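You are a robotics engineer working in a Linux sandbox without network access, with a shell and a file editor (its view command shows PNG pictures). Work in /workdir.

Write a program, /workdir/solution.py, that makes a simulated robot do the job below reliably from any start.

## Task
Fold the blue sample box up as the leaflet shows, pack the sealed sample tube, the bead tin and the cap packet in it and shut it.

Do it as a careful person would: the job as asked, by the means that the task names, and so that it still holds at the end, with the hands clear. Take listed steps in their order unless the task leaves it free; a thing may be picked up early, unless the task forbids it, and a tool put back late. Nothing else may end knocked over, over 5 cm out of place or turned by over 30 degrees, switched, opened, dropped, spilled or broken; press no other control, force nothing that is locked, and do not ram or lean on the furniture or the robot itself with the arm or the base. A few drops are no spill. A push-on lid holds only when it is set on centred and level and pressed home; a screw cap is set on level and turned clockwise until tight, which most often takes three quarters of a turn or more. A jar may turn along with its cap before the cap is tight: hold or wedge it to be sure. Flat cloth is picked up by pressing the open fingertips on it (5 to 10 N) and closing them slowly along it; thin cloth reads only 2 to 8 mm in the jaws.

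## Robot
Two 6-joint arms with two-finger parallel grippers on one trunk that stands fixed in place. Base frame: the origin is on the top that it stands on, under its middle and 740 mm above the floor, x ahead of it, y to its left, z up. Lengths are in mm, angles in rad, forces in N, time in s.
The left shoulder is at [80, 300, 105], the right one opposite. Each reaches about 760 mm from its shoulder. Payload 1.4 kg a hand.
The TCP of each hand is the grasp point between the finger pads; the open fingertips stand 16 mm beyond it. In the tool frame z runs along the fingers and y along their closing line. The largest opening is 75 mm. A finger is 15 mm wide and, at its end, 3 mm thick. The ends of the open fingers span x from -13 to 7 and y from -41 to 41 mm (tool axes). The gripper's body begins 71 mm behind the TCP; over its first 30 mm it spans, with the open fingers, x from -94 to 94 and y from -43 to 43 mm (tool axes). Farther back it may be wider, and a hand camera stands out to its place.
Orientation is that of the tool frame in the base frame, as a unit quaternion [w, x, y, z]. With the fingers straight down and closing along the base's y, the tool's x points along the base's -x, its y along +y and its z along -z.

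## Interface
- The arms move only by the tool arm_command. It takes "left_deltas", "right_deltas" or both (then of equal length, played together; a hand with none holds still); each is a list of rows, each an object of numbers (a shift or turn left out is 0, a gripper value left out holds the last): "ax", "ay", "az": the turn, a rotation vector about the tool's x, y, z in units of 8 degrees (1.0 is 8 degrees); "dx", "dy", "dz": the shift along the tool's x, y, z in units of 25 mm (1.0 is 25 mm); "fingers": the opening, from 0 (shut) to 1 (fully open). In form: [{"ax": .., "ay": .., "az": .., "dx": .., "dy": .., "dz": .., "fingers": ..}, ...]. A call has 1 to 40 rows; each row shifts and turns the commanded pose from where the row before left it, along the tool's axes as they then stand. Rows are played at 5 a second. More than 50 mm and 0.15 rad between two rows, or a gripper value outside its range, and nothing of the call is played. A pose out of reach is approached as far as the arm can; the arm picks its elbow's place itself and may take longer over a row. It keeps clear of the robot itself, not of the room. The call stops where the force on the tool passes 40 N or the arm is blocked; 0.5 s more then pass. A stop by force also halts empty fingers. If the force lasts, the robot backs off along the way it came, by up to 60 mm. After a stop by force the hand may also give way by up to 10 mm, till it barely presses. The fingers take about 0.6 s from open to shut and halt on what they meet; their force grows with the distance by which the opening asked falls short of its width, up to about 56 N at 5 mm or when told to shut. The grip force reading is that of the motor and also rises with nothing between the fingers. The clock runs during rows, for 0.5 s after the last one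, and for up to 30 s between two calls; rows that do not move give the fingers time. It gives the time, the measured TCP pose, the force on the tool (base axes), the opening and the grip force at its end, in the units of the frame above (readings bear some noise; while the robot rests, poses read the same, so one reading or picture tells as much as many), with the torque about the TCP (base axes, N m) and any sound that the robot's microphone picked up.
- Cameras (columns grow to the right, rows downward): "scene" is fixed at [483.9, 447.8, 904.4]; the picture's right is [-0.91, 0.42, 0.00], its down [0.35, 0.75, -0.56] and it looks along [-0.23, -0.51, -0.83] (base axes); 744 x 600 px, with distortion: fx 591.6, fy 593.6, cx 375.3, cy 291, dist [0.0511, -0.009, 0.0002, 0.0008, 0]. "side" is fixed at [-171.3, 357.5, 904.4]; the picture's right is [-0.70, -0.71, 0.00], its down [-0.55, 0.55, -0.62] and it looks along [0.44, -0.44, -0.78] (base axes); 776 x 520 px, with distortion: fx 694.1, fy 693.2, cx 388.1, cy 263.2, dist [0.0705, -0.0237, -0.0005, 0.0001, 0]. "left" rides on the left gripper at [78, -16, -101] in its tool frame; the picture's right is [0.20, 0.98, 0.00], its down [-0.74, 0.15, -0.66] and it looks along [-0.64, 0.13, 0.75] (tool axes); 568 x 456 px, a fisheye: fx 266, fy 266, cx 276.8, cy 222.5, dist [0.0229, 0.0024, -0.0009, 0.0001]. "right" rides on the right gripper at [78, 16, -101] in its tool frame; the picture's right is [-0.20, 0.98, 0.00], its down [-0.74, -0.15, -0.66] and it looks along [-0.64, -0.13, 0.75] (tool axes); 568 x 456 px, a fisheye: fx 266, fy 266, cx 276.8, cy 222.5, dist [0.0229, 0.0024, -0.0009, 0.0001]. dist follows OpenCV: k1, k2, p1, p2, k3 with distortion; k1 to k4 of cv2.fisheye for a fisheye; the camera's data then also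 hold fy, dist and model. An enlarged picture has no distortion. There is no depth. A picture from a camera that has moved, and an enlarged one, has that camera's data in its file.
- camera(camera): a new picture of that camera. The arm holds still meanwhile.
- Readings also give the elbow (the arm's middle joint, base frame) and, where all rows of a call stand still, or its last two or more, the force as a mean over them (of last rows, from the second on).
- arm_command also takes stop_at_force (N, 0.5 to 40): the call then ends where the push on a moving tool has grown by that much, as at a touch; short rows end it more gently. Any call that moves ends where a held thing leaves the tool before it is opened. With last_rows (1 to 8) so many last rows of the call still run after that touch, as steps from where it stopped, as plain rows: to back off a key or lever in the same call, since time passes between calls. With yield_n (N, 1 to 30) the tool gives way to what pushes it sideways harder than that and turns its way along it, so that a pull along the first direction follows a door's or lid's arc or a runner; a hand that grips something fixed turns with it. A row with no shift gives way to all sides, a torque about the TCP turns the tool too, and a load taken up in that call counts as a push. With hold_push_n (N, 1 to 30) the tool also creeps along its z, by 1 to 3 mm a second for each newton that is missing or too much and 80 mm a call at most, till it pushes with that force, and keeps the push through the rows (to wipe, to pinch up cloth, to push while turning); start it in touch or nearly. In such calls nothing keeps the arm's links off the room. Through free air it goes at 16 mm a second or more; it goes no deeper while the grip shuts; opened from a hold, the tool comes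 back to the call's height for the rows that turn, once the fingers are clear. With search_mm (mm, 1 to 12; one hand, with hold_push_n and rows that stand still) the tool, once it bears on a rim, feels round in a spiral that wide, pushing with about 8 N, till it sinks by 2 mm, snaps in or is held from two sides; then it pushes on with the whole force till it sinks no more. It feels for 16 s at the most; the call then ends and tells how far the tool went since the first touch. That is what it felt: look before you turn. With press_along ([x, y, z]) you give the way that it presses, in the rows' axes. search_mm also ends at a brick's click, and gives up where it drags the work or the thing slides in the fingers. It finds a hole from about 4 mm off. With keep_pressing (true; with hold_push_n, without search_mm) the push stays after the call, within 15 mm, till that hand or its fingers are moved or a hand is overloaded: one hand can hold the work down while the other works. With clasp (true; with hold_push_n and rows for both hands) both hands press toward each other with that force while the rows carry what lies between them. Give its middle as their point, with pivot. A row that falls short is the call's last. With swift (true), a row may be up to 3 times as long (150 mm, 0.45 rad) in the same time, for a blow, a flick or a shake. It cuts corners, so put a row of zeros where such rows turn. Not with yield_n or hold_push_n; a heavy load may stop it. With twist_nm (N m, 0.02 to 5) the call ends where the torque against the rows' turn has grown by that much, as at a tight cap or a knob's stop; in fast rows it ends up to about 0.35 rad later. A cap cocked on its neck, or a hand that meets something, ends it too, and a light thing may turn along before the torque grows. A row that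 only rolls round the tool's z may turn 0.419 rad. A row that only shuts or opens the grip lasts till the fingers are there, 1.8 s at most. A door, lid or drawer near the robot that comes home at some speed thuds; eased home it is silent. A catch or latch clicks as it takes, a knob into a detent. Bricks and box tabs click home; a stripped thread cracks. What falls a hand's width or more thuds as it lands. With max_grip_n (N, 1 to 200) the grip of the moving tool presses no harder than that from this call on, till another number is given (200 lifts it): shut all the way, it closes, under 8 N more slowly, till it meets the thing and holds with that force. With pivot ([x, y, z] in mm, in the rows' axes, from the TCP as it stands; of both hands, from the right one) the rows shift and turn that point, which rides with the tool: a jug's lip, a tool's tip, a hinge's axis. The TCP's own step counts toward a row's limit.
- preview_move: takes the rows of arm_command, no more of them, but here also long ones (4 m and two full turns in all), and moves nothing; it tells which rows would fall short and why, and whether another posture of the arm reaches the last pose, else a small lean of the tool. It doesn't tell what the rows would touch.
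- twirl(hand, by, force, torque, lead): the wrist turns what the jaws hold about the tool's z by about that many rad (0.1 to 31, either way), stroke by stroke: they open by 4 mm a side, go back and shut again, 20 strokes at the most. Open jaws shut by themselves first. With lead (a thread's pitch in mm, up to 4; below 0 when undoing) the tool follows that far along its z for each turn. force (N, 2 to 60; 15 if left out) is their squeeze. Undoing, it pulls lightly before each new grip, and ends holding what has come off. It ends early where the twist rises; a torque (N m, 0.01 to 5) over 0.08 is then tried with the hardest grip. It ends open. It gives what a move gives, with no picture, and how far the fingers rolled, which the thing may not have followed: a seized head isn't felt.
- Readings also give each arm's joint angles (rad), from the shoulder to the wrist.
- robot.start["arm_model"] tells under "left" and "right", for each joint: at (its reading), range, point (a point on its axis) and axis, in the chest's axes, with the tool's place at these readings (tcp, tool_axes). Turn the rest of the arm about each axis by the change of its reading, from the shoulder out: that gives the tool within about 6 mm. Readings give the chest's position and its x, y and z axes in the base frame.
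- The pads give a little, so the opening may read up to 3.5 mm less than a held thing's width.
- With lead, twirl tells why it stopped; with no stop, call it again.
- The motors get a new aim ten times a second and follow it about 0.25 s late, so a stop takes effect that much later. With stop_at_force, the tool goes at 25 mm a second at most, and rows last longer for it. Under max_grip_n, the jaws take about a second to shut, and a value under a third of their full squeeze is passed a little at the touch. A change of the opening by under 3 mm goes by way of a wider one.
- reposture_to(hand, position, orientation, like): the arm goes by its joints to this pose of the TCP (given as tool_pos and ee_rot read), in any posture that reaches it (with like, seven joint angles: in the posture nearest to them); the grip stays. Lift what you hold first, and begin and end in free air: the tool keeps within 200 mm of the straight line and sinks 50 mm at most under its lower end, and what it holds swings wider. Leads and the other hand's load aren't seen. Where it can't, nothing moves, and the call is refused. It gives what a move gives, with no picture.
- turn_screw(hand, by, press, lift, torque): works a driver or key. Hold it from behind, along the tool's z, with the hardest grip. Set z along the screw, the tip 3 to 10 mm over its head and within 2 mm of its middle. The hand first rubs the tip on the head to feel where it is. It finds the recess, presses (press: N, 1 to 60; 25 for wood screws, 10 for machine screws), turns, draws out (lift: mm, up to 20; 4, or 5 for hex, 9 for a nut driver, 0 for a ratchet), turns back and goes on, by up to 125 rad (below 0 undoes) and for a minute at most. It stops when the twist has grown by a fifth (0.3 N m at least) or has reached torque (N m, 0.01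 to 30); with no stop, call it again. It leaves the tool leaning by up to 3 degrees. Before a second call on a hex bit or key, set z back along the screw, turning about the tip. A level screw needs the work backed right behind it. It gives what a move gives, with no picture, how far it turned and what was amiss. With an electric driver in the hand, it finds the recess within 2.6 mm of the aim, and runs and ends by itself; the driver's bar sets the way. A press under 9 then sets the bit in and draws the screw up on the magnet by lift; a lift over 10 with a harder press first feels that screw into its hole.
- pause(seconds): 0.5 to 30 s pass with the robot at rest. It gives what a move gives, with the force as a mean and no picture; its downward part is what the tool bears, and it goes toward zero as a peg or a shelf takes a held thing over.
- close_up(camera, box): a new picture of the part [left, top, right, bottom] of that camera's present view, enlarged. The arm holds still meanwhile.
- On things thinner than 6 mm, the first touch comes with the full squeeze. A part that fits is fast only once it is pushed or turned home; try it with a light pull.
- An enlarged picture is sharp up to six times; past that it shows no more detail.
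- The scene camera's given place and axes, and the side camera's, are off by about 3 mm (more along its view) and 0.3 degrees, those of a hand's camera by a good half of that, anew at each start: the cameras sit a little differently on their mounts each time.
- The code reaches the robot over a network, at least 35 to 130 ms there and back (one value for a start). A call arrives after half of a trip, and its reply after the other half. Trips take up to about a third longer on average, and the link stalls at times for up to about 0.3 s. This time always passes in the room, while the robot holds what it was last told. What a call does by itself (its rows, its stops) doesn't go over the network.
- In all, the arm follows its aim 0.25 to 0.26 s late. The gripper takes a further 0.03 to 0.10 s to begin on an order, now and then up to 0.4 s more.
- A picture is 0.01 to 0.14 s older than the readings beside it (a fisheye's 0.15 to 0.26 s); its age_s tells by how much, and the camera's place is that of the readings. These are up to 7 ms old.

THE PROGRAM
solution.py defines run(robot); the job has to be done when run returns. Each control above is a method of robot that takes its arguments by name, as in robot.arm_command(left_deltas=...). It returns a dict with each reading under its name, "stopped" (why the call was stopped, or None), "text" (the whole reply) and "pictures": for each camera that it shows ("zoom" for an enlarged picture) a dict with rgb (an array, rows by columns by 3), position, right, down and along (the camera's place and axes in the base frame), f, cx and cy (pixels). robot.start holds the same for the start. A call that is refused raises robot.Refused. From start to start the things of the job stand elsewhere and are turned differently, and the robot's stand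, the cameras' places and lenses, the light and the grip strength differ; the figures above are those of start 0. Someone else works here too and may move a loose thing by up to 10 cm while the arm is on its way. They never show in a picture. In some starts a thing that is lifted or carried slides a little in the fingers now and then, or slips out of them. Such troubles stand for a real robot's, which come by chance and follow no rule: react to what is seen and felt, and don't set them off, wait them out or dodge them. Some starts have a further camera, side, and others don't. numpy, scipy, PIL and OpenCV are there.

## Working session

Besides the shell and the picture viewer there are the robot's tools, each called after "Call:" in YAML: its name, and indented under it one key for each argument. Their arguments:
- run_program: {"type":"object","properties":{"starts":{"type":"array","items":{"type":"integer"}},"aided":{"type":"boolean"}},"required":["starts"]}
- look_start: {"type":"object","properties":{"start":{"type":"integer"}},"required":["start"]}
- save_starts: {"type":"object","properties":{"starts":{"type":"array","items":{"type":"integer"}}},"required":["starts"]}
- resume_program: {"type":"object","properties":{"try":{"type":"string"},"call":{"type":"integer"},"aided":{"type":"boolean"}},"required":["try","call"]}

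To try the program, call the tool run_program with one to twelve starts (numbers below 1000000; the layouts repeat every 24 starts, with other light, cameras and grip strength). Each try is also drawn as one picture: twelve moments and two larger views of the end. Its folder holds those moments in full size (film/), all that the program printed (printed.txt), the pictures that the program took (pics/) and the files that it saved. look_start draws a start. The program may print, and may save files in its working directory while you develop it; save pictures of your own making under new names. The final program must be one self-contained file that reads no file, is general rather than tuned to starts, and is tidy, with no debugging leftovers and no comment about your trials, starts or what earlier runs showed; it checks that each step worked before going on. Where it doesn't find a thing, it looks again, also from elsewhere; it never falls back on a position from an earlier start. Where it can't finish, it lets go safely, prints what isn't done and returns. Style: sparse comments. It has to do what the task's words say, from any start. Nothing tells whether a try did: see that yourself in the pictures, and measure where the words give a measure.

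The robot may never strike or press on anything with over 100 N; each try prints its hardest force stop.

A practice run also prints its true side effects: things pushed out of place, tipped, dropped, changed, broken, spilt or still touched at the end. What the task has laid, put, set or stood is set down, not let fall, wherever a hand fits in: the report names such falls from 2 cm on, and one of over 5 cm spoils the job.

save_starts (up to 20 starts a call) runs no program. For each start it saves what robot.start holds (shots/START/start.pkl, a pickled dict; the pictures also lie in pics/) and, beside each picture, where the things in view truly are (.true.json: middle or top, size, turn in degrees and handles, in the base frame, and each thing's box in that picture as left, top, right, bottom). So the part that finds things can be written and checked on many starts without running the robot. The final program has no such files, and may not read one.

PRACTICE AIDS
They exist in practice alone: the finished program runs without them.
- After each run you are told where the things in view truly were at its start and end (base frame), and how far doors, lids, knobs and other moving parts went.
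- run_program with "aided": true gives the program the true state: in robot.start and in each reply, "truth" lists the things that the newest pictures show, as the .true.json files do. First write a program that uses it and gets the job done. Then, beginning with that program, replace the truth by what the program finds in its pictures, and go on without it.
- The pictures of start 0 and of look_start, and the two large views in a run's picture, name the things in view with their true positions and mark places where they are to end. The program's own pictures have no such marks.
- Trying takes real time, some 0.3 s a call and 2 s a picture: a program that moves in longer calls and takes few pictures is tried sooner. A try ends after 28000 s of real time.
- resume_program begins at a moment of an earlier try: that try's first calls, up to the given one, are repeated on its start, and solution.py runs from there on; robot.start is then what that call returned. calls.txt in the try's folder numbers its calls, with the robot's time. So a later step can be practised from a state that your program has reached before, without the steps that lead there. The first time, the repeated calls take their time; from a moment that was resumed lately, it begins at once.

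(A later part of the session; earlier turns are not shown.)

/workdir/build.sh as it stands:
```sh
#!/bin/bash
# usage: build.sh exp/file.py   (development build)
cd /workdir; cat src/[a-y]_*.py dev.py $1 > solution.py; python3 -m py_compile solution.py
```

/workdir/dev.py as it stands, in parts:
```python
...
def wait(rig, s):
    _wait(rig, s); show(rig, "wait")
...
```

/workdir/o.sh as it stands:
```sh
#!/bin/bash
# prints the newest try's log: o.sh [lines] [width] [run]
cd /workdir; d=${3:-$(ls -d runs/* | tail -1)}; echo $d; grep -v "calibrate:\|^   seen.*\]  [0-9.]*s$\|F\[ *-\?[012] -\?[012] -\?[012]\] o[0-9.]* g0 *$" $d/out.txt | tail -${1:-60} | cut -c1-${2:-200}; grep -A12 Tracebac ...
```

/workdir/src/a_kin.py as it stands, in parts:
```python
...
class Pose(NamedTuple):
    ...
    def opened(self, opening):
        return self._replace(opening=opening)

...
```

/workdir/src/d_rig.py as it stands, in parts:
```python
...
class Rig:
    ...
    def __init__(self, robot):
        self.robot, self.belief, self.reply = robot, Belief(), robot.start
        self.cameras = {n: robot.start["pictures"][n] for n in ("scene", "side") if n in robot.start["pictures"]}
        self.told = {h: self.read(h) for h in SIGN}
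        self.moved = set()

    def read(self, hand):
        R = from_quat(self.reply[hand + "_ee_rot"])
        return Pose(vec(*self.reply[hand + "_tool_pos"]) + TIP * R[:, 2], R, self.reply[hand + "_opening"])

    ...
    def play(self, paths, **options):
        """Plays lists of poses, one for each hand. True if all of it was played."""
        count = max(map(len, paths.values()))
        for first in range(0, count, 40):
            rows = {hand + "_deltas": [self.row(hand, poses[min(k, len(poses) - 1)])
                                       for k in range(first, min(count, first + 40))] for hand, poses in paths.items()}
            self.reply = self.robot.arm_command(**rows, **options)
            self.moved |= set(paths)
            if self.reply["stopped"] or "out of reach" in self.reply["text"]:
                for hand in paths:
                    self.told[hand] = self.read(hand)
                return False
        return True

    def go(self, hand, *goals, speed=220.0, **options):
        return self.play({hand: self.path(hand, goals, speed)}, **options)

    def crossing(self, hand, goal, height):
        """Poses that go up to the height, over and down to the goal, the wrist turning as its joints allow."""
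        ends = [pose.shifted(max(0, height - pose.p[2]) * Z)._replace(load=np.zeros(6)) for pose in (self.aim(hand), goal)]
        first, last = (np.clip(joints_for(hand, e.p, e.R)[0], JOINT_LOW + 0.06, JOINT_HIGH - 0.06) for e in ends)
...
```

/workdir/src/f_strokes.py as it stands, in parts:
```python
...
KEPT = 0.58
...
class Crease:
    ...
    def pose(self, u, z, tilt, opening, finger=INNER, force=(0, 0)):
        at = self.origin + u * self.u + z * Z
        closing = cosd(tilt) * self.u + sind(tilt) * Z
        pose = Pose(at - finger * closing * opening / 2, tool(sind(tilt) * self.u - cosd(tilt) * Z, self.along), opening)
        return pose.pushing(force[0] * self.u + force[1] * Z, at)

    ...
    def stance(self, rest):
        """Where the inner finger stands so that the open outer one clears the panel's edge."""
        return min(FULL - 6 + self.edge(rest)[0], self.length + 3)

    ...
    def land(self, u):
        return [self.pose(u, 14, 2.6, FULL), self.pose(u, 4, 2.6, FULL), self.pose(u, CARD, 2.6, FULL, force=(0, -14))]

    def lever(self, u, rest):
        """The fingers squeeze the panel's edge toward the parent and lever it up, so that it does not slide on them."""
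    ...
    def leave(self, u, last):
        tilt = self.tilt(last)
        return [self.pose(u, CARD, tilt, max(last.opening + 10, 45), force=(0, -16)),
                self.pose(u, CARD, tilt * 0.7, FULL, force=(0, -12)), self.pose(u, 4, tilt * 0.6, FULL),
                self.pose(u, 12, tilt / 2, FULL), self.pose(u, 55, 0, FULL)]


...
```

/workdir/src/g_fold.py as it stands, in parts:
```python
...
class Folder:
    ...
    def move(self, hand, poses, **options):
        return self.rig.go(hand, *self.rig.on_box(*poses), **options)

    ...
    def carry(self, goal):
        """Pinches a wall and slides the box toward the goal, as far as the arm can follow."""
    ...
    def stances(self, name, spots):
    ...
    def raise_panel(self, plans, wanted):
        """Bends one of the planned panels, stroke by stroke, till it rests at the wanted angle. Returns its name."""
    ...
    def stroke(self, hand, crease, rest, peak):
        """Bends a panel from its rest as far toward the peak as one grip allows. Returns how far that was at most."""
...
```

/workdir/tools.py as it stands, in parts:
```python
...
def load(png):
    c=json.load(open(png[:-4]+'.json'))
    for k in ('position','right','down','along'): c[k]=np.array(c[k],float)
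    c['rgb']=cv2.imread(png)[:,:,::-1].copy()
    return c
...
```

```bash
cd /workdir && cat src/f_strokes.py src/g_fold.py dev.py exp/f1.py
```

```text
# ---------------------------------------------------------------- strokes, as poses in the box's frame

INNER, OUTER, MIDDLE = 1, -1, 0
LENGTH = {"side": 42.3, "wing": 34.3, "flap": 32.5, "inner": 40.1}
KEPT = 0.58
PRESS = 20.0


class Crease:
    """A section through a crease: u runs from it into the parent panel, which lies flat, and z up.

    A tilt above zero points the fingers the way of u. The inner finger is the one over the parent.
    """

    def __init__(self, name, at, flip):
        _, pivot, axis, _ = PANELS[name]
        self.origin = vec(*pivot, 0) + at * np.abs(axis)
        self.along, self.u = flip * axis, np.cross(axis, Z)
        self.length = LENGTH.get(name.rstrip("+-"))

    def pose(self, u, z, tilt, opening, finger=INNER, force=(0, 0)):
        at = self.origin + u * self.u + z * Z
        closing = cosd(tilt) * self.u + sind(tilt) * Z
        pose = Pose(at - finger * closing * opening / 2, tool(sind(tilt) * self.u - cosd(tilt) * Z, self.along), opening)
        return pose.pushing(force[0] * self.u + force[1] * Z, at)

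    def edge(self, angle):
        return vec(-self.length * cosd(angle) - CARD / 2 * sind(angle),
                   CARD / 2 + self.length * sind(angle) - CARD / 2 * cosd(angle))

    def stance(self, rest):
        """Where the inner finger stands so that the open outer one clears the panel's edge."""
        return min(FULL - 6 + self.edge(rest)[0], self.length + 3)

    def tilt(self, pose):
        return np.degrees(np.arcsin(pose.R[:, 2] @ self.u))

    def land(self, u):
        return [self.pose(u, 14, 2.6, FULL), self.pose(u, 4, 2.6, FULL), self.pose(u, CARD, 2.6, FULL, force=(0, -14))]

    def lever(self, u, rest):
        """The fingers squeeze the panel's edge toward the parent and lever it up, so that it does not slide on them."""
        poses, depth, angle = [], self.edge(rest)[1] + 0.3, rest
        while True:
            du, dz = vec(u, CARD) - self.edge(angle)
            tilt = np.degrees(np.arctan2(dz, du) + np.arcsin(depth / np.hypot(du, dz)))
            poses.append(self.pose(u, CARD, tilt, du * cosd(tilt) + dz * sind(tilt) - 2, force=(0, -PRESS)))
            if tilt < -31.5 or angle + tilt > 44:
                return poses, angle
            angle += 3

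    def carry(self, u, first, first_tilt, peak):
        """The outer finger pushes the raised panel over and presses it toward the parent."""
        poses = []
        for angle in np.linspace(first, peak, 2 + int((peak - first) / 6)):
            du, dz = vec(u, CARD) - self.edge(angle)
            tilt = np.degrees(np.arctan2(dz + 0.45 * self.length * sind(angle), du - 0.45 * self.length * cosd(angle)))
            tilt = max(tilt, -33, first_tilt - 0.62 * (angle - first))
            if angle + tilt < 90:
                opening = du * cosd(tilt) + dz * sind(tilt)
            else:
                opening = (u * sind(angle) + CARD / 2 * (1 + cosd(angle))) / sind(angle + tilt)
            poses.append(self.pose(u, CARD, tilt, opening - 2, force=(0, -PRESS)))
        return poses

    def leave(self, u, last):
        tilt = self.tilt(last)
        return [self.pose(u, CARD, tilt, max(last.opening + 10, 45), force=(0, -16)),
                self.pose(u, CARD, tilt * 0.7, FULL, force=(0, -12)), self.pose(u, 4, tilt * 0.6, FULL),
                self.pose(u, 12, tilt / 2, FULL), self.pose(u, 55, 0, FULL)]


def from_end(end, lean):
    """Axes of a hand that leans in over the front (-1) or back (1) end of the box, its camera outward."""
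    return tool((0, -end * sind(lean), -cosd(lean)), end * Y)


def holding_down(y, lean, opening):
    R = from_end(np.sign(y), lean)
    low = vec(0, y, CARD + 6 * sind(lean))
    return [Pose(low - 55 * R[:, 2], R, opening), Pose(low + 10 * Z, R, opening), Pose(low + 1.5 * Z, R, opening),
            Pose(low, R, opening).pushing(-PRESS * Z)]


def ear_sweep(frames, name, first, peak):
    """Shut fingers go round the ear's crease and push the ear before them."""
    end = np.sign(PANELS[name][1][1])
    R, height, reach = from_end(end, 25), 20.0, 28 if end > 0 else 33
    fingers = np.array([(x, y * (2 + 0.21 * h), -h) for h in range(0, 33, 2) for x in (6, -5 - h) for y in (-1, 1)]) @ R.T
    side_R, side_t = frames[PANELS[name][0]]
    poses = []
    for angle in np.linspace(first, peak, 2 + int((peak - first) / 9)):
        F = side_R @ turn(PANELS[name][2], angle)
        inward, along = F[:, 2], end * F[:, 1]
        touch = side_R @ vec(int(name[-1] + "1") * (80 + height), end * 65.7, CARD / 2) + side_t + reach * along
        depth = np.where(fingers[:, 2] < 43 - height, fingers @ inward, -99)
        weights = np.exp((depth - depth.max()) / 2.5)
        slide = weights @ (fingers @ along) / weights.sum()
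        poses.append(Pose(touch - (depth.max() + CARD / 2) * inward - slide * along, R, 0))
    return poses


def front_sweep(frames, flip, last_tilt):
    """One finger gets under the inner wall, raises the front wall and rolls the rest over it; the two then pinch it home."""
    crease = Crease("front", 0, flip)
    crease.origin += 9 * crease.along
    R, t = frames["inner"]
    edge = R @ vec(0, -159, 0) + t
    under = edge[1] + 69 + 0.42 * edge[2] - 2
    start = [crease.pose(under - 16, 45, 35, 0), crease.pose(under - 14, 8, 35, 0), crease.pose(under - 10, 3, 35, 0)]
    up = [crease.pose(-radius * cosd(angle), 2 + radius * sind(angle), 35 - angle / 9, 30 * np.clip(angle / 40 - 1, 0, 1))
          for angle in np.arange(0.7, 92, 3) for radius in [np.interp(angle, (0, 30), (-under, 72))]]
    over = [crease.pose(3.3 - 28 * cosd(angle), 45 + 28 * sind(angle), np.interp(angle, (100, 165), (24, last_tilt)),
                        np.interp(angle, (100, 140), (32, 42))) for angle in np.arange(100, 171, 7)]
    down = [crease.pose(u, z, last_tilt, opening) for u, z, opening in ((30.5, 44, 39), (30, 38, 35), (30, 32, 33), (29, 27, 32),
                                                                         (27, 23, 30))]
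    pinch = [crease.pose(-2, 20, last_tilt * opening / 30, opening, OUTER) for opening in (26, 23, 20, 17, 14, 11)]
    return start, up, over + down, pinch + [crease.pose(3.35, 20, 0, 0, MIDDLE)] * 4


# ---------------------------------------------------------------- folding

SIDES = ("side+", "side-")


class Folder:
    """Finds the blank, moves it about the table and makes it up into a box."""

    def __init__(self, robot):
        self.rig = Rig(robot)
        self.belief = self.rig.belief
        self.near = self.far = self.site = None

    def shape(self):
        return panel_frames((0, 0, 0), self.belief["folds"])

    def move(self, hand, poses, **options):
        return self.rig.go(hand, *self.rig.on_box(*poses), **options)

    def travel(self, hand, pose, height=70.0):
        return self.rig.travel({hand: self.rig.on_box(pose)[0]}, height)

    def park(self, hand):
        self.rig.travel({hand: Pose(vec(300, 330 * SIGN[hand], 150), DOWN, FULL)}, 120)

    # ------------------------------------------------------------ seeing

    def survey(self):
        rig, belief = self.rig, self.belief
        pics = [dict(pic, camera=name, grippers={h: rig.read(h) for h in SIGN})
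                for name, pic in rig.robot.start["pictures"].items()]
        fixed = [pic for pic in pics if pic["camera"] not in SIGN]
        place, match = find_blank([belief.view(pic) for pic in fixed])
        belief.assume("place", place, [12, 12, 3])
        for pic in fixed:
            belief.update([pic], 4)
        self.near, self.far = ("left", "right") if belief["place"][1] > 0 else ("right", "left")
        for hand in (self.far, self.near):
            pics += self.calibrate(hand)
            if hand == self.far:
                self.park(hand)
        self.site = Site([belief.view(pic) for pic in pics], rig.box_corners()[:, 0].max())

    def calibrate(self, hand):
        """Looks at the blank from several postures, which tells how the arm and its camera are off."""
        middle = vec(max(self.belief["place"][0], 250), self.belief["place"][1], 0)
        out = unit((middle - FOOT[hand]) * (1, 1, 0))
        spare = max(0, np.linalg.norm(middle - FOOT[hand]) - 400)
        pics = []
        for back, forward, sideways, roll, height in ((0, 0, 0, 0, 100), (30, 20, 25, 45, 80), (30, 10, -25, -45, 80),
                                                      (0, 5, 0, 0, 60)):
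            R = turn(np.cross(out, Z), forward + min(spare / 5, 20)) @ turn(out, sideways) @ turn(Z, roll) @ tool(-Z, -out)
            self.rig.go(hand, Pose(middle - (back + spare / 3) * out + height * Z, R, FULL))
            pics.append(self.rig.picture(hand))
            self.belief.update(pics[-1:], 5)
        return pics

    def look(self, cameras, moved=(3, 3, 1), **ranges):
        """Finds the box again after it may have moved; ranges give the least and most angle of panels that were bent."""
        belief = self.belief
        belief.loosen("place", moved)
        pics = self.rig.pictures(*cameras)
        if ranges:
            x, P = belief.x.copy(), belief.P.copy()
            for name, (low, high) in ranges.items():
                belief.assume(name, (low + high) / 2, 0.01)
            belief.update(pics, 3)
            found = {name: belief.scan(pics, name, np.arange(low, high + 2, 2.0))[0] for name, (low, high) in ranges.items()}
            x[belief.at["place"]] = belief["place"]
            belief.x, belief.P = x, P
            for name, angle in found.items():
                belief.assume(name, angle, 2)
        return belief.update(pics, 3)

    # ------------------------------------------------------------ moving the box

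    def station(self, plans, squared=False):
        """Brings the box to where one of the plans can be played, and returns that plan's key.

        A squared box lies with its lid away from the far arm, as the work of two hands needs it.
        """
        upright = 90 - 90 * SIGN[self.near]
        for _ in range(5):
            here, folds = self.belief["place"].copy(), self.belief["folds"]
            flat = max(self.belief[side] for side in SIDES) < 60
            if flat:
                places = [here + (x, y, 0) for x in range(-90, 181, 15) for y in range(-120, 121, 15)]
            else:
                places = [(x, y * SIGN[self.near], upright + a) for x in range(200, 331, 13) for y in range(70, 281, 14)
                          for a in range(-45, 46, 15)]
            places = np.array([here, *places])
            askew = np.abs(wrap(places[:, 2] - upright))
            costs = (self.site.crowding(places, folds) / 6 + np.linalg.norm(places[:, :2] - here[:2], axis=1) / 150
                     + np.abs(wrap(places[:, 2] - here[2])) / 150 + np.maximum(places[:, 0] - 320, 0) / 10)
            if not flat:
                costs += askew / 60 + np.abs(places[:, 0] - 250) / 100 + squared * np.maximum(askew - 18, 0) / 4
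                costs += np.abs(places[:, 1]) / 200
            costs[0] -= 2.5
            chosen = np.union1d([0], np.argsort(costs)[:700])
            margins = np.array([reach(places[chosen], plan) for plan in plans.values()])
            totals = costs[chosen] + 60 * np.maximum(0.07 - margins, 0) - 5 * np.minimum(margins, 0.25)
            k, best = np.unravel_index(totals.argmin(), totals.shape)
            if chosen[best] == 0:
                break
            (self.drag if flat else self.carry)(places[chosen[best]])
        margins = [reach(self.belief["place"][None], plan)[0] for plan in plans.values()]
        if max(margins) < -0.02:
            raise Trouble("no place was found where the hands reach the box")
        return list(plans)[int(np.argmax(margins))]

    def drag(self, goal):
        """Slides the flat blank under both fingertips."""
        here = self.belief["place"].copy()
        route = np.linspace(here, goal, 4)
        hand = self.near
        spots = [Pose(vec(x, y, CARD), tool(-Z, vec(cosd(a), sind(a), 0)), FULL)
                 for x in (-35, 0, 35) for y in (-70, -20, 30, 80, 130) for a in range(0, 360, 45)]
        spot = max(spots, key=lambda s: min(reach(route, {hand: [s]}).min(), 0.25) - np.linalg.norm(s.p - 45 * Y) / 1000)
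        self.travel(hand, spot.shifted(30 * Z))
        first = self.rig.on_box(spot)[0]
        shift = vec(*(goal - here)[:2], 0)
        self.rig.go(hand, first.shifted(3 * Z), first.pushing(-7 * Z), speed=70)
        self.rig.go(hand, first.shifted(shift).pushing(-7 * Z + 2.5 * unit(shift)), first.shifted(shift + 3 * Z),
                    first.shifted(shift + 60 * Z), speed=90)
        self.belief.assume("place", goal, [10, 10, 4])
        self.look((hand, "scene", "side"))

    def grips(self):
        """Ways to pinch a standing wall from above."""
        frames = self.shape()
        for side in SIDES:
            if self.belief[side] > 60:
                R, t = frames[side]
                s = int(side[-1] + "1")
                for flip in (1, -1):
                    for y in (-12, 8, 25):
                        yield Pose(R @ vec(s * 103, y * flip, CARD / 2) + t, tool(-s * R[:, 0], flip * Y), 0)

    def carry(self, goal):
        """Pinches a wall and slides the box toward the goal, as far as the arm can follow."""
        hand, best = self.near, None
        grips = list(self.grips())
        for route, crowding in self.site.routes(self.belief["place"].copy(), goal, self.belief["folds"]):
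            for grip in grips:
                margins = np.minimum.accumulate(reach(route, {hand: [grip, grip.shifted(35 * Z)]}))
                count = int((margins > 0.03).sum())
                merit = count - crowding + 4 * min(margins[max(count - 1, 0)], 0.3)
                if count > 1 and (best is None or merit > best[0]):
                    best = merit, route[:count], grip
        if best is None:
            raise Trouble("the box cannot be taken hold of")
        _, route, grip = best
        self.travel(hand, grip.shifted(-38 * grip.R[:, 2]).opened(36))
        self.look((hand,))
        self.move(hand, [grip.opened(36), grip.opened(14), grip, grip, grip], speed=120)
        held = [grip.placed(turn(Z, place[2]), vec(*place[:2], 0.5))
                for place in route + np.linspace(self.belief["place"] - route[0], 0, len(route))]
        loose = held[-1].opened(36)
        self.rig.go(hand, *held, held[-1], held[-1], loose, loose, loose.shifted(-45 * loose.R[:, 2]), speed=120)
        self.belief.assume("place", route[-1], [4, 4, 2])
        self.look((hand, "scene"))

    # ------------------------------------------------------------ the folds

    def bent(self, name):
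        return self.belief[name] + (self.belief["rim"] if name == "inner" else 0)

    def stances(self, name, spots):
        plans = {}
        for at in spots:
            for flip in (1, -1):
                crease = Crease(name, at, flip)
                u = crease.stance(0)
                plans[name, at, flip] = {self.near: [crease.pose(u, 55, 0, FULL), crease.land(u)[1],
                                                     crease.pose(u, CARD, -33, 55), crease.pose(u, CARD, -33, 15)]}
        return plans

    def raise_panel(self, plans, wanted):
        """Bends one of the planned panels, stroke by stroke, till it rests at the wanted angle. Returns its name."""
        name, at, flip = self.station(plans)
        crease, hand = Crease(name, at, flip), self.near
        self.travel(hand, crease.pose(crease.stance(self.bent(name)), 55, 0, FULL))
        self.look((hand,))
        for _ in range(8):
            rest = self.bent(name)
            if rest > wanted - 4:
                return name
            peak = self.stroke(hand, crease, rest, wanted / KEPT)
            if name == "inner":
                self.belief.assume("rim", rest / 2 + (peak - rest) / 8, 1)
            self.look((hand, "scene"), (4, 4, 1.5), **{name: (self.belief[name] - 6, max(rest, peak * 0.62) + 8)})
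        raise Trouble(f"the panel {name} does not stay up")

    def stroke(self, hand, crease, rest, peak):
        """Bends a panel from its rest as far toward the peak as one grip allows. Returns how far that was at most."""
        u = crease.stance(rest)
        above, *down = crease.land(u)
        self.move(hand, [above])
        self.move(hand, down, speed=60)
        last, top, held = down[-1], rest, True
        if rest < 44:
            lever, top = crease.lever(u, rest)
            split = 9 if rest < 5 else 0
            for poses, grip in ((lever[:1] * 3 + lever[:split], 14), (lever[split:], 9)) if split else ((lever[:1] * 3 + lever, 9),):
                self.move(hand, [pose.opened(0) for pose in poses], max_grip_n=grip)
                last = poses[-1]
                short = last.opening - self.rig.read(hand).opening
                held = short < 8 or top + crease.tilt(last) > 40
                if not held:
                    break
            u -= np.clip(short, -3, 6)
        if held and top + crease.tilt(last) > 40 and peak > top + 10:
            poses = crease.carry(u, top + 3, crease.tilt(last), min(peak, 153 if u < crease.length else 174))
            self.move(hand, poses, max_grip_n=200)
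            last, top = poses[-1], peak
        if held:
            self.rig.wait(3 if top < 100 else 6)
        self.move(hand, crease.leave(u, last), speed=120, max_grip_n=200)
        return top

    def raise_sides(self):
        left = list(SIDES)
        while left:
            plans = {key: plan for side in left for key, plan in self.stances(side, (-40, -20, 0, 20, 40)).items()}
            left.remove(self.raise_panel(plans, 90))

    def hold_down(self, hand, poses):
        self.travel(hand, poses[0])
        self.look((hand,))
        self.move(hand, poses[1:2])
        self.move(hand, poses[2:], speed=60)

    def let_go(self, hand, poses):
        self.move(hand, poses[-2::-1], speed=150)

    def turn_ears(self):
        jobs = (("hind", self.near, self.far, holding_down(-100, 25, FULL)),
                ("fore", self.far, self.near, holding_down(100, 25, FULL)))
        plan = {hand: [] for hand in SIGN}
        for ears, hand, holder, hold in jobs:
            plan[holder] += [hold[0], hold[2]]
            plan[hand] += [pose for tag in "+-" for pose in ear_sweep(self.shape(), ears + tag, -15, 160)[::5]]
        self.station({0: plan}, squared=True)
        for ears, hand, holder, hold in jobs:
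            self.travel(hand, holding_down(-np.sign(hold[0].p[1]) * 100, 25, 0)[0].shifted(20 * Z))
            self.hold_down(holder, hold)
            for name in (ears + "+", ears + "-"):
                self.turn_ear(hand, name)
            self.let_go(holder, hold)

    def turn_ear(self, hand, name, wanted=92):
        peak = wanted / KEPT
        for _ in range(4):
            rest = self.belief[name]
            if rest > wanted - 6:
                return
            above = ear_sweep(self.shape(), name, rest - 16, peak)[0].shifted(35 * Z)
            self.move(hand, [above])
            if not rest > 20:
                self.look((hand,), (2, 2, 1))
            poses = ear_sweep(self.shape(), name, rest - 16, peak)
            self.move(hand, poses, speed=100)
            self.rig.wait(5)
            back = ear_sweep(self.shape(), name, wanted - 16, peak)[::-2]
            self.move(hand, back + [back[-1].shifted(35 * Z)], speed=120)
            self.belief.loosen(PANELS[name][0], 2)
            self.look((hand, "scene"), (2, 2, 1), **{name: (rest - 5, 115)})
            peak = min(172, peak + (wanted - self.belief[name]) / KEPT)
        raise Trouble(f"the ear {name} does not stay in")

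    def roll_front(self):
        self.raise_panel(self.stances("inner", (-12, 0, 12)), 22)
        hold = holding_down(30, 35, 36)
        plans = {}
        for flip in (1, -1):
            for tilt in (0, 6, 12):
                start, up, over, pinch = front_sweep(self.shape(), flip, tilt)
                plans[flip, tilt] = {self.near: [hold[0], hold[2]], self.far: [start[2], up[-1], over[-5], pinch[0]]}
        flip, tilt = self.station(plans, squared=True)
        self.hold_down(self.near, hold)
        self.travel(self.far, front_sweep(self.shape(), flip, tilt)[0][0])
        self.look((self.far,))
        start, up, over, pinch = front_sweep(self.shape(), flip, tilt)
        self.move(self.far, start, speed=100)
        self.move(self.far, up, speed=60)
        self.move(self.far, over, speed=60)
        self.move(self.far, pinch, speed=60)
        self.move(self.far, [pinch[-1].opened(36)] * 2 + [pinch[-1].opened(36).shifted(50 * Z)])
        self.let_go(self.near, hold)


# ---------------------------------------------------------------- development aids
import pickle, time, sys
np.set_printoptions(precision=1, suppress=True, linewidth=200)
OUT = open("out.txt", "a", buffering=1)
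def say(*a): print(*a, file=OUT)
SHORT = {"left side":"side-","right side":"side+","left front ear":"fore-","right front ear":"fore+","left back ear":"hind-","right back ear":"hind+","left lid wing":"wing-","right lid wing":"wing+","front wall":"front","wall top":"rim","inner wall":"inner","back wall":"back","lid":"lid","lid flap":"flap"}
LAST = {}
def truth(rig, every=False):
    s = ""
    for t in rig.reply.get("truth") or []:
        if t["name"] == "blue sample box":
            v = "box %g %g %g z%g t%g " % (*t["centre"][:2], t["yaw"], t["centre"][2], t["tilt"])
            if v != LAST.get("box") or every: s = v + s
            LAST["box"] = v
        n = SHORT.get(t["name"][16:])
        if n and (abs(t["now"] - LAST.get(n, 0)) >= 1.5 or every and abs(t["now"]) > 1.5): s += "%s=%.0f " % (n, t["now"]); LAST[n] = t["now"]
    return s
def angle(rig, name):
    return next((t["now"] for t in rig.reply.get("truth") or [] if SHORT.get(t["name"][16:]) == name), np.nan)
def inbox(rig, p):
    F = rig.belief.frames()["floor"]; return (p - F[1]) @ F[0]
def show(rig, tag, *hands):
    s = "%5.1f #%d %s" % (rig.reply["clock"], rig.robot.n, tag)
    B = rig.belief.frames()["floor"][0]
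    for h in hands:
        a, m = rig.actual(h), rig.aim(h)
        s += " |%s %s d%s r%s F%s o%.1f g%.0f" % (h[0], inbox(rig, a.p), (a.p - m.p) @ B, np.degrees(log(a.R @ m.R.T)) @ B, np.round(rig.force(h) @ B).astype(int), a.opening, rig.reply[h + "_finger_force"])
    extra = [l[:150] for l in rig.reply["text"].split("\n") if l and not l.startswith(("left_", "right_", "chest", "clock", "left joints", "right joints"))]
    say(" ".join(s.split()), truth(rig), extra or "")
def caller():
    f = sys._getframe(2)
    while f.f_code.co_name in ("go", "travel", "play", "move", "<lambda>"): f = f.f_back
    return "%s:%d" % (f.f_code.co_name, f.f_lineno)
_play, _update, _wait = Rig.play, Belief.update, Rig.wait
CUT = [0]
def play(rig, paths, **o):
    RIG[:] = [rig]; n = max(map(len, paths.values())); k = CUT[0] or n
    for first in range(0, n, k):
        ok = _play(rig, {h: p[first:first + k] or p[-1:] for h, p in paths.items()}, **o); show(rig, caller(), *paths)
        if not ok: break
    return ok
def wait(rig, s):
    _wait(rig, s); show(rig, "wait")
RIG = []
def update(b, pics, tries=1):
    t0 = time.time(); n = _update(b, pics, tries); err = ""
    if RIG:
        for h in HINGES:
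            e = b[h] - angle(RIG[0], h)
            if abs(e) > 2.5: err += " !%s %.0f(%.0f)" % (h, b[h], b[h] - e)
    say("   seen", [p["camera"] for p in pics], sum(n.values()), b["place"], err, "%.1fs" % (time.time() - t0))
    return n
Rig.play, Belief.update, Rig.wait = play, update, wait
def save(job, name):
    rig = job.rig
    pickle.dump((rig.belief.x, rig.belief.P, {h: tuple(t) for h, t in rig.told.items()}, {n: dict(c, rgb=c["rgb"].shape) for n, c in rig.cameras.items()},
                 {k: v for k, v in vars(job).items() if k not in ("rig", "belief", "site")}, vars(job.site), rig.robot.n), open(name + ".pkl", "wb"))
    say("SAVED", name, "call", rig.robot.n, truth(rig, True))
class Counted:
    def __init__(self, robot): self.r, self.n, self.start = robot, 0, robot.start
    def __getattr__(self, k):
        f = getattr(self.r, k)
        if k == "Refused": return f
        def g(**a):
            self.n += 1
            return f(**a)
        return g
JOB = globals().get("Job", Folder)
def restore(robot, path):
    x, P, told, cams, extra, site, n = pickle.load(open("/workdir/runs/" + path + ".pkl", "rb"))
    robot = Counted(robot); robot.n = n; robot.start = dict(robot.pause(seconds=0.5), pictures={n: dict(c, rgb=np.zeros(c["rgb"], np.uint8)) for n, c in cams.items()})
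    job = JOB(robot); rig = job.rig; rig.belief.x, rig.belief.P, rig.told = x, P, {h: Pose(*t) for h, t in told.items()}
    vars(job).update(extra); job.site = Site.__new__(Site); vars(job.site).update(site)
    RIG[:] = [rig]; truth(rig)
    return job
def begin(robot):
    job = JOB(Counted(robot)); RIG[:] = [job.rig]
    return job
def steps(job, *names):
    for name in names:
        say("=====", name); getattr(job, name)(); save(job, name)
_station, _scan = Folder.station, Belief.scan
def station(job, plans, squared=False):
    t0 = time.time(); k = _station(job, plans, squared)
    say("station", k, job.belief["place"], "margin %.2f" % reach(job.belief["place"][None], plans[k])[0], "crowd %.0f" % job.site.crowding(job.belief["place"][None], job.belief["folds"])[0])
    return k
def scan(b, pics, name, angles):
    a, score = _scan(b, pics, name, angles); say("   scan", name, "%.0f..%.0f -> %.0f score %.0f" % (angles[0], angles[-1], a, score), "true", angle(RIG[0], name))
    return a, score
Folder.station, Belief.scan = station, scan
def run(robot):
    steps(begin(robot), "survey", "raise_sides", "turn_ears")
```

```bash
cd /workdir && ./build.sh exp/f1.py
```

```text
(no output)
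```

Call:
run_program:
  starts: [9]
  aided: true

```text
start 9: the program crashed; ended at 151 s after 76 calls; force stops 2, the hardest at 43 N; side effects: none; picture: runs/031_start9/film.png
truly, at the start (base frame, mm): blue sample box middle [269.0, -196.0, 2.0], turned -176.0 degrees; sealed sample tube middle [282.0, 241.0, 21.0], turned -37.0 degrees; blue sample box inside top [269.0, -197.0, 3.0], turned -176.0 degrees; bead tin middle [191.0, 189.0, 18.0], turned -37.0 degrees; cap packet middle [258.0, 139.0, 18.0], turned -33.0 degrees; blue sample box left back ear middle [377.0, -279.0, 2.0], turned to 0.0 degrees (shut 90.0, open 0.0); blue sample box left lid wing middle [374.0, -368.0, 2.0], turned to 0.0 degrees (shut 90.0, open 0.0); blue sample box left side middle [372.0, -189.0, 2.0], turned to 0.0 degrees (shut 90.0, open 0.0); blue sample box back wall middle [275.0, -286.0, 2.0], turned to -0.0 degrees (shut 90.0, open 0.0); blue sample box lid middle [281.0, -372.0, 2.0], turned to 0.0 degrees (shut 90.0, open 0.0); sample board middle [251.0, 200.0, 7.0], turned -37.0 degrees; blue sample box lid flap middle [286.0, -452.0, 2.0], turned to 0.0 degrees (shut 90.0, open 0.0); blue sample box left front ear middle [365.0, -96.0, 2.0], turned to -0.0 degrees (shut 90.0, open 0.0); blue sample box right lid wing middle [188.0, -380.0, 2.0], turned to 0.0 degrees (shut 90.0, open 0.0); blue sample box right back ear middle [172.0, -292.0, 2.0], turned to 0.0 degrees (shut 90.0, open 0.0); blue sample box front wall middle [263.0, -105.0, 2.0], turned to -0.0 degrees (shut 90.0, open 0.0)
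truly, at the end (base frame, mm): blue sample box middle [255.0, -199.0, 2.0], turned -176.0 degrees; sealed sample tube middle [282.0, 241.0, 21.0], turned -37.0 degrees; blue sample box inside top [255.0, -201.0, 3.0], turned -176.0 degrees; bead tin middle [191.0, 189.0, 18.0], turned -37.0 degrees; blue sample box left side middle [339.0, -194.0, 23.0], turned to 84.4 degrees (shut 90.0, open 0.0); blue sample box left back ear middle [347.0, -283.0, 23.0], turned to -4.7 degrees (shut 90.0, open 0.0); blue sample box back wall middle [261.0, -290.0, 2.0], turned to 0.1 degrees (shut 90.0, open 0.0); blue sample box left front ear middle [335.0, -101.0, 23.0], turned to -4.7 degrees (shut 90.0, open 0.0); blue sample box left lid wing middle [360.0, -372.0, 2.0], turned to 0.0 degrees (shut 90.0, open 0.0); blue sample box front wall middle [249.0, -109.0, 2.0], turned to 0.6 degrees (shut 90.0, open 0.0); blue sample box lid middle [267.0, -375.0, 2.0], turned to -0.1 degrees (shut 90.0, open 0.0); blue sample box wall top middle [247.0, -84.0, 2.0], turned to -0.0 degrees (shut 90.0, open 0.0); blue sample box right side middle [152.0, -206.0, 2.0], turned to 0.5 degrees (shut 90.0, open 0.0); blue sample box right back ear middle [158.0, -296.0, 2.0], turned to 0.3 degrees (shut 90.0, open 0.0); blue sample box inner wall middle [246.0, -59.0, 2.0], turned to -0.0 degrees (shut 90.0, open 0.0); sample board middle [251.0, 200.0, 7.0], turned -37.0 degrees
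truly, parts that move: blue sample box left back ear turns from 90 (shut) to 0 (open) degrees: 0 at the start, -17.3 to 0.4 on the way, -4.7 at the end; blue sample box left lid wing turns from 90 (shut) to 0 (open) degrees: 0 at the start, 0 to 0 on the way, 0 at the end; blue sample box left side turns from 90 (shut) to 0 (open) degrees: 0 at the start, 0 to 142.2 on the way, 84.4 at the end; blue sample box back wall turns from 90 (shut) to 0 (open) degrees: -0 at the start, -0 to 0.4 on the way, 0.1 at the end; blue sample box lid turns from 90 (shut) to 0 (open) degrees: 0 at the start, -0.3 to 0 on the way, -0.1 at the end; blue sample box lid flap turns from 90 (shut) to 0 (open) degrees: 0 at the start, 0 to 0 on the way, 0 at the end; blue sample box left front ear turns from 90 (shut) to 0 (open) degrees: -0 at the start, -17.3 to 0.4 on the way, -4.7 at the end; blue sample box right lid wing turns from 90 (shut) to 0 (open) degrees: 0 at the start, 0 to 0 on the way, 0 at the end
Traceback (most recent call last):
  File "solution.py", line 1261, in run
    steps(begin(robot), "survey", "raise_sides", "turn_ears")
    ~~~~~^^^^^^^^^^^^^^^^^^^^^^^^^^^^^^^^^^^^^^^^^^^^^^^^^^^^
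  File "solution.py", line 1250, in steps
    say("=====", name); getattr(job, name)(); save(job, name)
                        ~~~~~~~~~~~~~~~~~~^^
  File "solution.py", line 1103, in raise_sides
    left.remove(self.raise_panel(plans, 90))
                ~~~~~~~~~~~~~~~~^^^^^^^^^^^
  File "solution.py", line 1070, in raise_panel
    raise Trouble(f"the panel {name} does not stay up")
<run_path>.Trouble: the panel side- does not stay up
```

```bash
cd /workdir && ./o.sh 150 220
```

```text
runs/031_start9
===== survey
SAVED survey call 17 box 269 -196 -176 z2 t0 
===== raise_sides
station ('side-', 40, 1) [ 266.9 -186.9 -176.2] margin 0.41 crowd 3
34.0 #21 stroke:1077 |r [-92.9 40.3 0.4] d[-0.7 0.3 -1. ] r[ 0.1 0.2 -0.1] F[ 4 -2 21] o74.4 g0  
37.6 #22 stroke:1083 |r [-86.2 40.9 5.7] d[ 0.7 0.9 -4.2] r[ 0.4 -0.5 -0.2] F[-2 -1 26] o63.8 g13 box 271 -196 -176 z2 t0 side-=23  
40.8 #23 stroke:1083 |r [-65.1 41.7 3.4] d[ 14.5 1.7 -15.6] r[-0.4 -3.7 -0.6] F[ 2 -1 16] o9.8 g0 box 275 -195 -176 z2 t0 side-=6  
43.2 #24 stroke:1096 |r [-98.3 40.9 55.2] d[0. 0.9 0.2] r[ 0.5 -0.1 -0.1] F[ 1 0 -1] o74.9 g0 box 276 -195 -176 z2 t0  
   seen ['right', 'scene'] [651 515] [ 273.  -186.3 -176.5]  !side- 19(6) 0.2s
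   scan side- -6..44 -> 6 score 121 true 5.9
46.1 #28 stroke:1077 |r [-93.2 38.7 -0.4] d[-1. -1.3 -1.8] r[-0.1 -0.1 -0.2] F[ 2 -2 19] o74.6 g0  
51.8 #29 stroke:1083 |r [-78.8 39.3 12.2] d[ 0. -0.7 -6.2] r[-0.4 -0.1 -0.2] F[-2 0 16] o52.8 g6 box 277 -195 -177 z2 t0 side-=59  
55.4 #30 wait  
57.9 #31 stroke:1096 |r [-95.7 40.5 55.6] d[0.7 0.5 0.6] r[-0.1 -0.1 -0.1] F[2 0 0] o74.9 g0 box 277 -196 -177 z2 t0 side-=30  
   seen ['right', 'scene'] [643 495] [ 273.7 -187.  -176.5]  !side- 23(30) 0.1s
   scan side- -0..48 -> 30 score 94 true 30.3
60.7 #35 stroke:1077 |r [-87.2 38.5 -0.4] d[ 0.1 -1.5 -1.8] r[-0.1 -0.1 -0.1] F[ 4 -1 17] o74.6 g0  
64.6 #36 stroke:1083 |r [-70.7 39.8 1.4] d[ 8.7 -0.2 -6.7] r[ 0.1 -2.1 -0.4] F[ 0 -4 26] o41.0 g3 side-=79  
67.0 #37 stroke:1092 |r [-71.9 41.6 12.6] d[0. 0. 0.] r[0. 0. 0.] F[ 2 0 10] o36.5 g2 box 260 -198 -177 z2 t0 side-=71  ['stops so far: 1, the hardest at 43 N', 'stopped in row 9 (right hand): the force on the tool passe
73.6 #38 wait  ['stops so far: 1, the hardest at 43 N']
76.3 #39 stroke:1096 |r [-84.8 40.5 44.9] d[ 8.5 0.5 -10.1] r[ 0.2 -3. 0.3] F[0 0 0] o74.9 g0 box 258 -198 -177 z2 t0 side-=51  ['stops so far: 1, the hardest at 43 N']
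   seen ['right', 'scene'] [609 407] [ 255.5 -189.6 -176.6]  !side- 64(51) 0.5s
   scan side- 24..104 -> 52 score 77 true 50.9
78.6 #42 stroke:1076 |r [-68. 42.1 4. ] d[ 9.6 2.1 -8.3] r[ 0. -2.8 0.4] F[1 1 0] o74.9 g0  ['stops so far: 1, the hardest at 43 N']
79.8 #43 stroke:1077 |r [-65.8 42.8 -3.6] d[11.9 2.8 -5. ] r[ 0.8 -3.1 -0.1] F[ 6 -2 32] o73.9 g0  ['stops so far: 1, the hardest at 43 N']
84.1 #44 stroke:1092 |r [-49.3 42.4 2.3] d[ 0.7 2.4 -5.6] r[ 0.5 0.2 -0.4] F[-3 -1 16] o22.3 g5 side-=138 hind-=-6 fore-=-6  ['stops so far: 1, the hardest at 43 N']
90.7 #45 wait hind-=-9 fore-=-9  ['stops so far: 1, the hardest at 43 N']
93.1 #46 stroke:1096 |r [-69.8 41. 47.1] d[ 7.9 1. -7.9] r[-0.2 -2.8 0.2] F[2 0 0] o74.9 g0 box 255 -198 -176 z2 t0 side-=81 hind-=0 fore-=0  ['stops so far: 1, the hardest at 43 N']
   seen ['right', 'scene'] [579 433] [ 252.6 -189.6 -176.4]  !side- 75(81) 0.2s
   scan side- 45..105 -> 81 score 42 true 81.2
94.8 #49 stroke:1076 |r [-65.3 39.9 4.9] d[ 8.4 -0.1 -7.4] r[-0. -2.7 -0.1] F[-1 0 1] o74.9 g0  ['stops so far: 1, the hardest at 43 N']
96.1 #50 stroke:1077 |r [-62.2 41.9 -3. ] d[11.5 1.9 -4.4] r[ 0.8 -2.9 -0.1] F[ 5 -5 34] o74.2 g0  ['stops so far: 1, the hardest at 43 N']
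99.3 #51 stroke:1092 |r [-50.5 41.7 2.5] d[-2.8 1.7 -5. ] r[ 0.5 0.8 -0.3] F[-3 0 18] o25.7 g5 box 258 -198 -176 z2 t0 side-=138 hind-=-7 fore-=-7  ['stops so far: 1, the hardest at 43 N']
106.0 #52 wait hind-=-10 fore-=-10  ['stops so far: 1, the hardest at 43 N']
108.0 #53 stroke:1096 |r [-65.4 40.9 46.4] d[ 8.3 0.9 -8.6] r[ 0.1 -3.1 0.1] F[1 0 0] o74.6 g0 box 254 -199 -176 z2 t0 side-=83 hind-=0 fore-=0  ['stops so far: 1, the hardest at 43 N']
   seen ['right', 'scene'] [556 426] [ 251.4 -190.  -176.3]  !side- 90(83) 0.1s
   scan side- 75..105 -> 83 score 40 true 82.7
109.4 #56 stroke:1076 |r [-63.5 41.9 5.1] d[10.1 1.9 -7.2] r[-0. -2.7 0.1] F[0 0 0] o74.6 g0  ['stops so far: 1, the hardest at 43 N']
110.7 #57 stroke:1077 |r [-60.1 42.4 -2.8] d[13.6 2.4 -4.2] r[ 0.6 -2.9 -0. ] F[ 5 -4 34] o73.9 g0  ['stops so far: 1, the hardest at 43 N']
113.9 #58 stroke:1092 |r [-48.2 43.3 2.3] d[-0.6 3.3 -5.3] r[ 1.3 0.1 -0.5] F[ 0 0 20] o25.7 g5 box 256 -199 -176 z2 t0 side-=142 hind-=-16 fore-=-16  ['stops so far: 1, the hardest at 43 N']
120.6 #59 wait hind-=-17 fore-=-17  ['stops so far: 1, the hardest at 43 N']
122.6 #60 stroke:1096 |r [-66.4 40.7 46.7] d[ 7.3 0.7 -8.3] r[-0.1 -3.1 0.2] F[0 0 0] o74.6 g0 box 253 -199 -176 z2 t0 side-=84 hind-=-4 fore-=-4  ['stops so far: 1, the hardest at 43 N']
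   seen ['right', 'scene'] [531 415] [ 250.6 -190.  -176.3]  !side- 91(84) !fore- 0(-4) !hind- 0(-4) 0.2s
   scan side- 77..105 -> 83 score 32 true 84.4
   seen ['right', 'scene'] [552 464] [ 250.6 -190.  -176.3]  !fore- 0(-4) !hind- 0(-4) 0.1s
124.1 #63 stroke:1076 |r [-66.5 40.4 4.8] d[ 7.2 0.4 -7.5] r[ 0. -2.9 0.3] F[2 0 1] o74.6 g0  ['stops so far: 1, the hardest at 43 N']
125.3 #64 stroke:1077 |r [-63.7 40.9 -3.2] d[ 9.9 0.9 -4.6] r[ 0.5 -2.6 -0. ] F[ 7 -3 32] o73.9 g0  ['stops so far: 1, the hardest at 43 N']
126.6 #65 stroke:1092 |r [-68. 41. 2.3] d[0. 0. 0.] r[0. 0. 0.] F[ 1 -3 18] o44.2 g0 box 256 -199 -176 z2 t0  ['stops so far: 2, the hardest at 43 N', 'stopped in row 4 (right hand): the force on the tool passed its limi
133.2 #66 wait  ['stops so far: 2, the hardest at 43 N']
135.7 #67 stroke:1096 |r [-69.8 40.2 48. ] d[ 3.9 0.2 -7. ] r[-0.1 -1.5 -0.1] F[ 1 0 -1] o74.9 g0 box 254 -199 -176 z2 t0  ['stops so far: 2, the hardest at 43 N']
   seen ['right', 'scene'] [553 434] [ 251.6 -190.5 -176.2]  !side- 91(84) !fore- 0(-4) !hind- 0(-4) 0.1s
   scan side- 77..105 -> 83 score 29 true 84.4
   seen ['right', 'scene'] [560 487] [ 251.6 -190.5 -176.2]  !fore- 0(-4) !hind- 0(-4) 0.1s
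137.2 #70 stroke:1076 |r [-69.1 40.3 6.9] d[ 4.5 0.3 -5.4] r[ 0. -1.5 -0. ] F[1 0 1] o74.9 g0  ['stops so far: 2, the hardest at 43 N']
138.5 #71 stroke:1077 |r [-67.5 40.7 -3. ] d[ 6.2 0.7 -4.4] r[ 0. -1.8 -0.1] F[ 5 -3 27] o74.2 g0  ['stops so far: 2, the hardest at 43 N']
142.2 #72 stroke:1092 |r [-52. 40.5 2. ] d[-4.3 0.5 -5.5] r[ 0.6 1.2 -0.3] F[-3 -1 16] o25.7 g5 box 258 -199 -176 z2 t0 side-=139 hind-=-9 fore-=-9  ['stops so far: 2, the hardest at 43 N']
148.9 #73 wait hind-=-12 fore-=-12  ['stops so far: 2, the hardest at 43 N']
150.9 #74 stroke:1096 |r [-68.7 41.1 50.5] d[ 5. 1.1 -4.5] r[-0.2 -1.5 0. ] F[2 0 0] o74.9 g0 box 255 -199 -176 z2 t0 side-=84 hind-=-5 fore-=-5  ['stops so far: 2, the hardest at 43 N']
   seen ['right', 'scene'] [550 438] [ 252.6 -190.7 -176.2]  !side- 91(84) !fore- 0(-5) !hind- 0(-5) 0.1s
   scan side- 78..106 -> 84 score 29 true 84.4
   seen ['right', 'scene'] [565 481] [ 252.6 -190.7 -176.2]  !fore- 0(-5) !hind- 0(-5) 0.1s
  File "solution.py", line 1250, in steps
    say("=====", name); getattr(job, name)(); save(job, name)
                        ~~~~~~~~~~~~~~~~~~^^
  File "solution.py", line 1103, in raise_sides
    left.remove(self.raise_panel(plans, 90))
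15:26:36
```

```bash
cd /workdir && python3 - <<'E'
import re
def sub(f,a,b,n=1):
    s=open(f).read(); assert a in s,(f,a); open(f,'w').write(s.replace(a,b) if n==0 else s.replace(a,b,n))
sub('src/d_rig.py',"        self.moved = set()\n\n    def read","        self.moved, self.adrift = set(), set()\n\n    def read")
sub('src/d_rig.py',"""                for hand in paths:
                    self.told[hand] = self.read(hand)
                return False
        return True
""","""                for hand in paths:
                    self.told[hand] = self.read(hand)
                self.adrift |= set(paths)
                return False
        for hand in self.adrift & set(paths):
            # a stop leaves the arm's own aim unknown till the hand hangs free again
            if paths[hand][-1].p[2] > 45 and not paths[hand][-1].load.any():
                self.told[hand] = self.read(hand)
                self.adrift.remove(hand)
        return True
""")
s=open('src/g_fold.py').read()
a=s.index('    def stroke('); b=s.index('    def raise_sides')
s=s[:a]+'''    def stroke(self, hand, crease, rest, peak):
        """Bends a panel from its rest as far toward the peak as one grip allows. Returns how far that was at most."""
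        u = crease.stance(rest)
        above, *down = crease.land(u)
        self.move(hand, [above])
        self.move(hand, down, speed=60)
        if rest < 42:
            poses, top = crease.lever(u, rest)
            poses = poses[:1] * 3 + (poses[:11] if rest < 5 else poses)
            self.move(hand, [pose.opened(0) for pose in poses], max_grip_n=14 if rest < 5 else 9)
            top = 125 if rest > 25 else top
        else:
            poses, top = crease.carry(u, rest + 3, 2.6, peak), peak
            self.move(hand, poses, max_grip_n=200)
        if self.rig.read(hand).opening > poses[-1].opening - 12 or rest > 25:
            self.rig.wait(4)
        self.move(hand, crease.leave(u, poses[-1]), speed=120, max_grip_n=200)
        return top

'''+s[b:]
s=s.replace("left.remove(self.raise_panel(plans, 90))","left.remove(self.raise_panel(plans, 76, 146))")
s=s.replace("def raise_panel(self, plans, wanted):","def raise_panel(self, plans, wanted, peak):").replace("if rest > wanted - 4:\n                return name\n            peak = self.stroke(hand, crease, rest, wanted / KEPT)","if rest > wanted:\n                return name\n            top = self.stroke(hand, crease, rest, peak)")
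s=s.replace("rest / 2 + (peak - rest) / 8","rest / 2 + (top - rest) / 8").replace("max(rest, peak * 0.62) + 8","max(rest, top * 0.62) + 8").replace('self.stances("inner", (-12, 0, 12)), 22)','self.stances("inner", (-12, 0, 12)), 18, 60)')
open('src/g_fold.py','w').write(s)
sub('dev.py','("left_", "right_", "chest", "clock",','("left_", "right_", "chest", "clock", "stops so far",')
E
cat > ed.py <<'E'
def sub(f,a,b,n=1):
    f='/workdir/'+f; s=open(f).read(); assert a in s,(f,a); open(f,'w').write(s.replace(a,b) if n==0 else s.replace(a,b,n))
def swap(f,first,nxt,new):
    """replace from marker `first` up to marker `nxt` (None = end of file)"""
    f='/workdir/'+f; s=open(f).read(); a=s.index(first); b=s.index(nxt,a+1) if nxt else len(s); open(f,'w').write(s[:a]+new+s[b:])
E
./build.sh exp/f1.py
```

```text
(no output)
```

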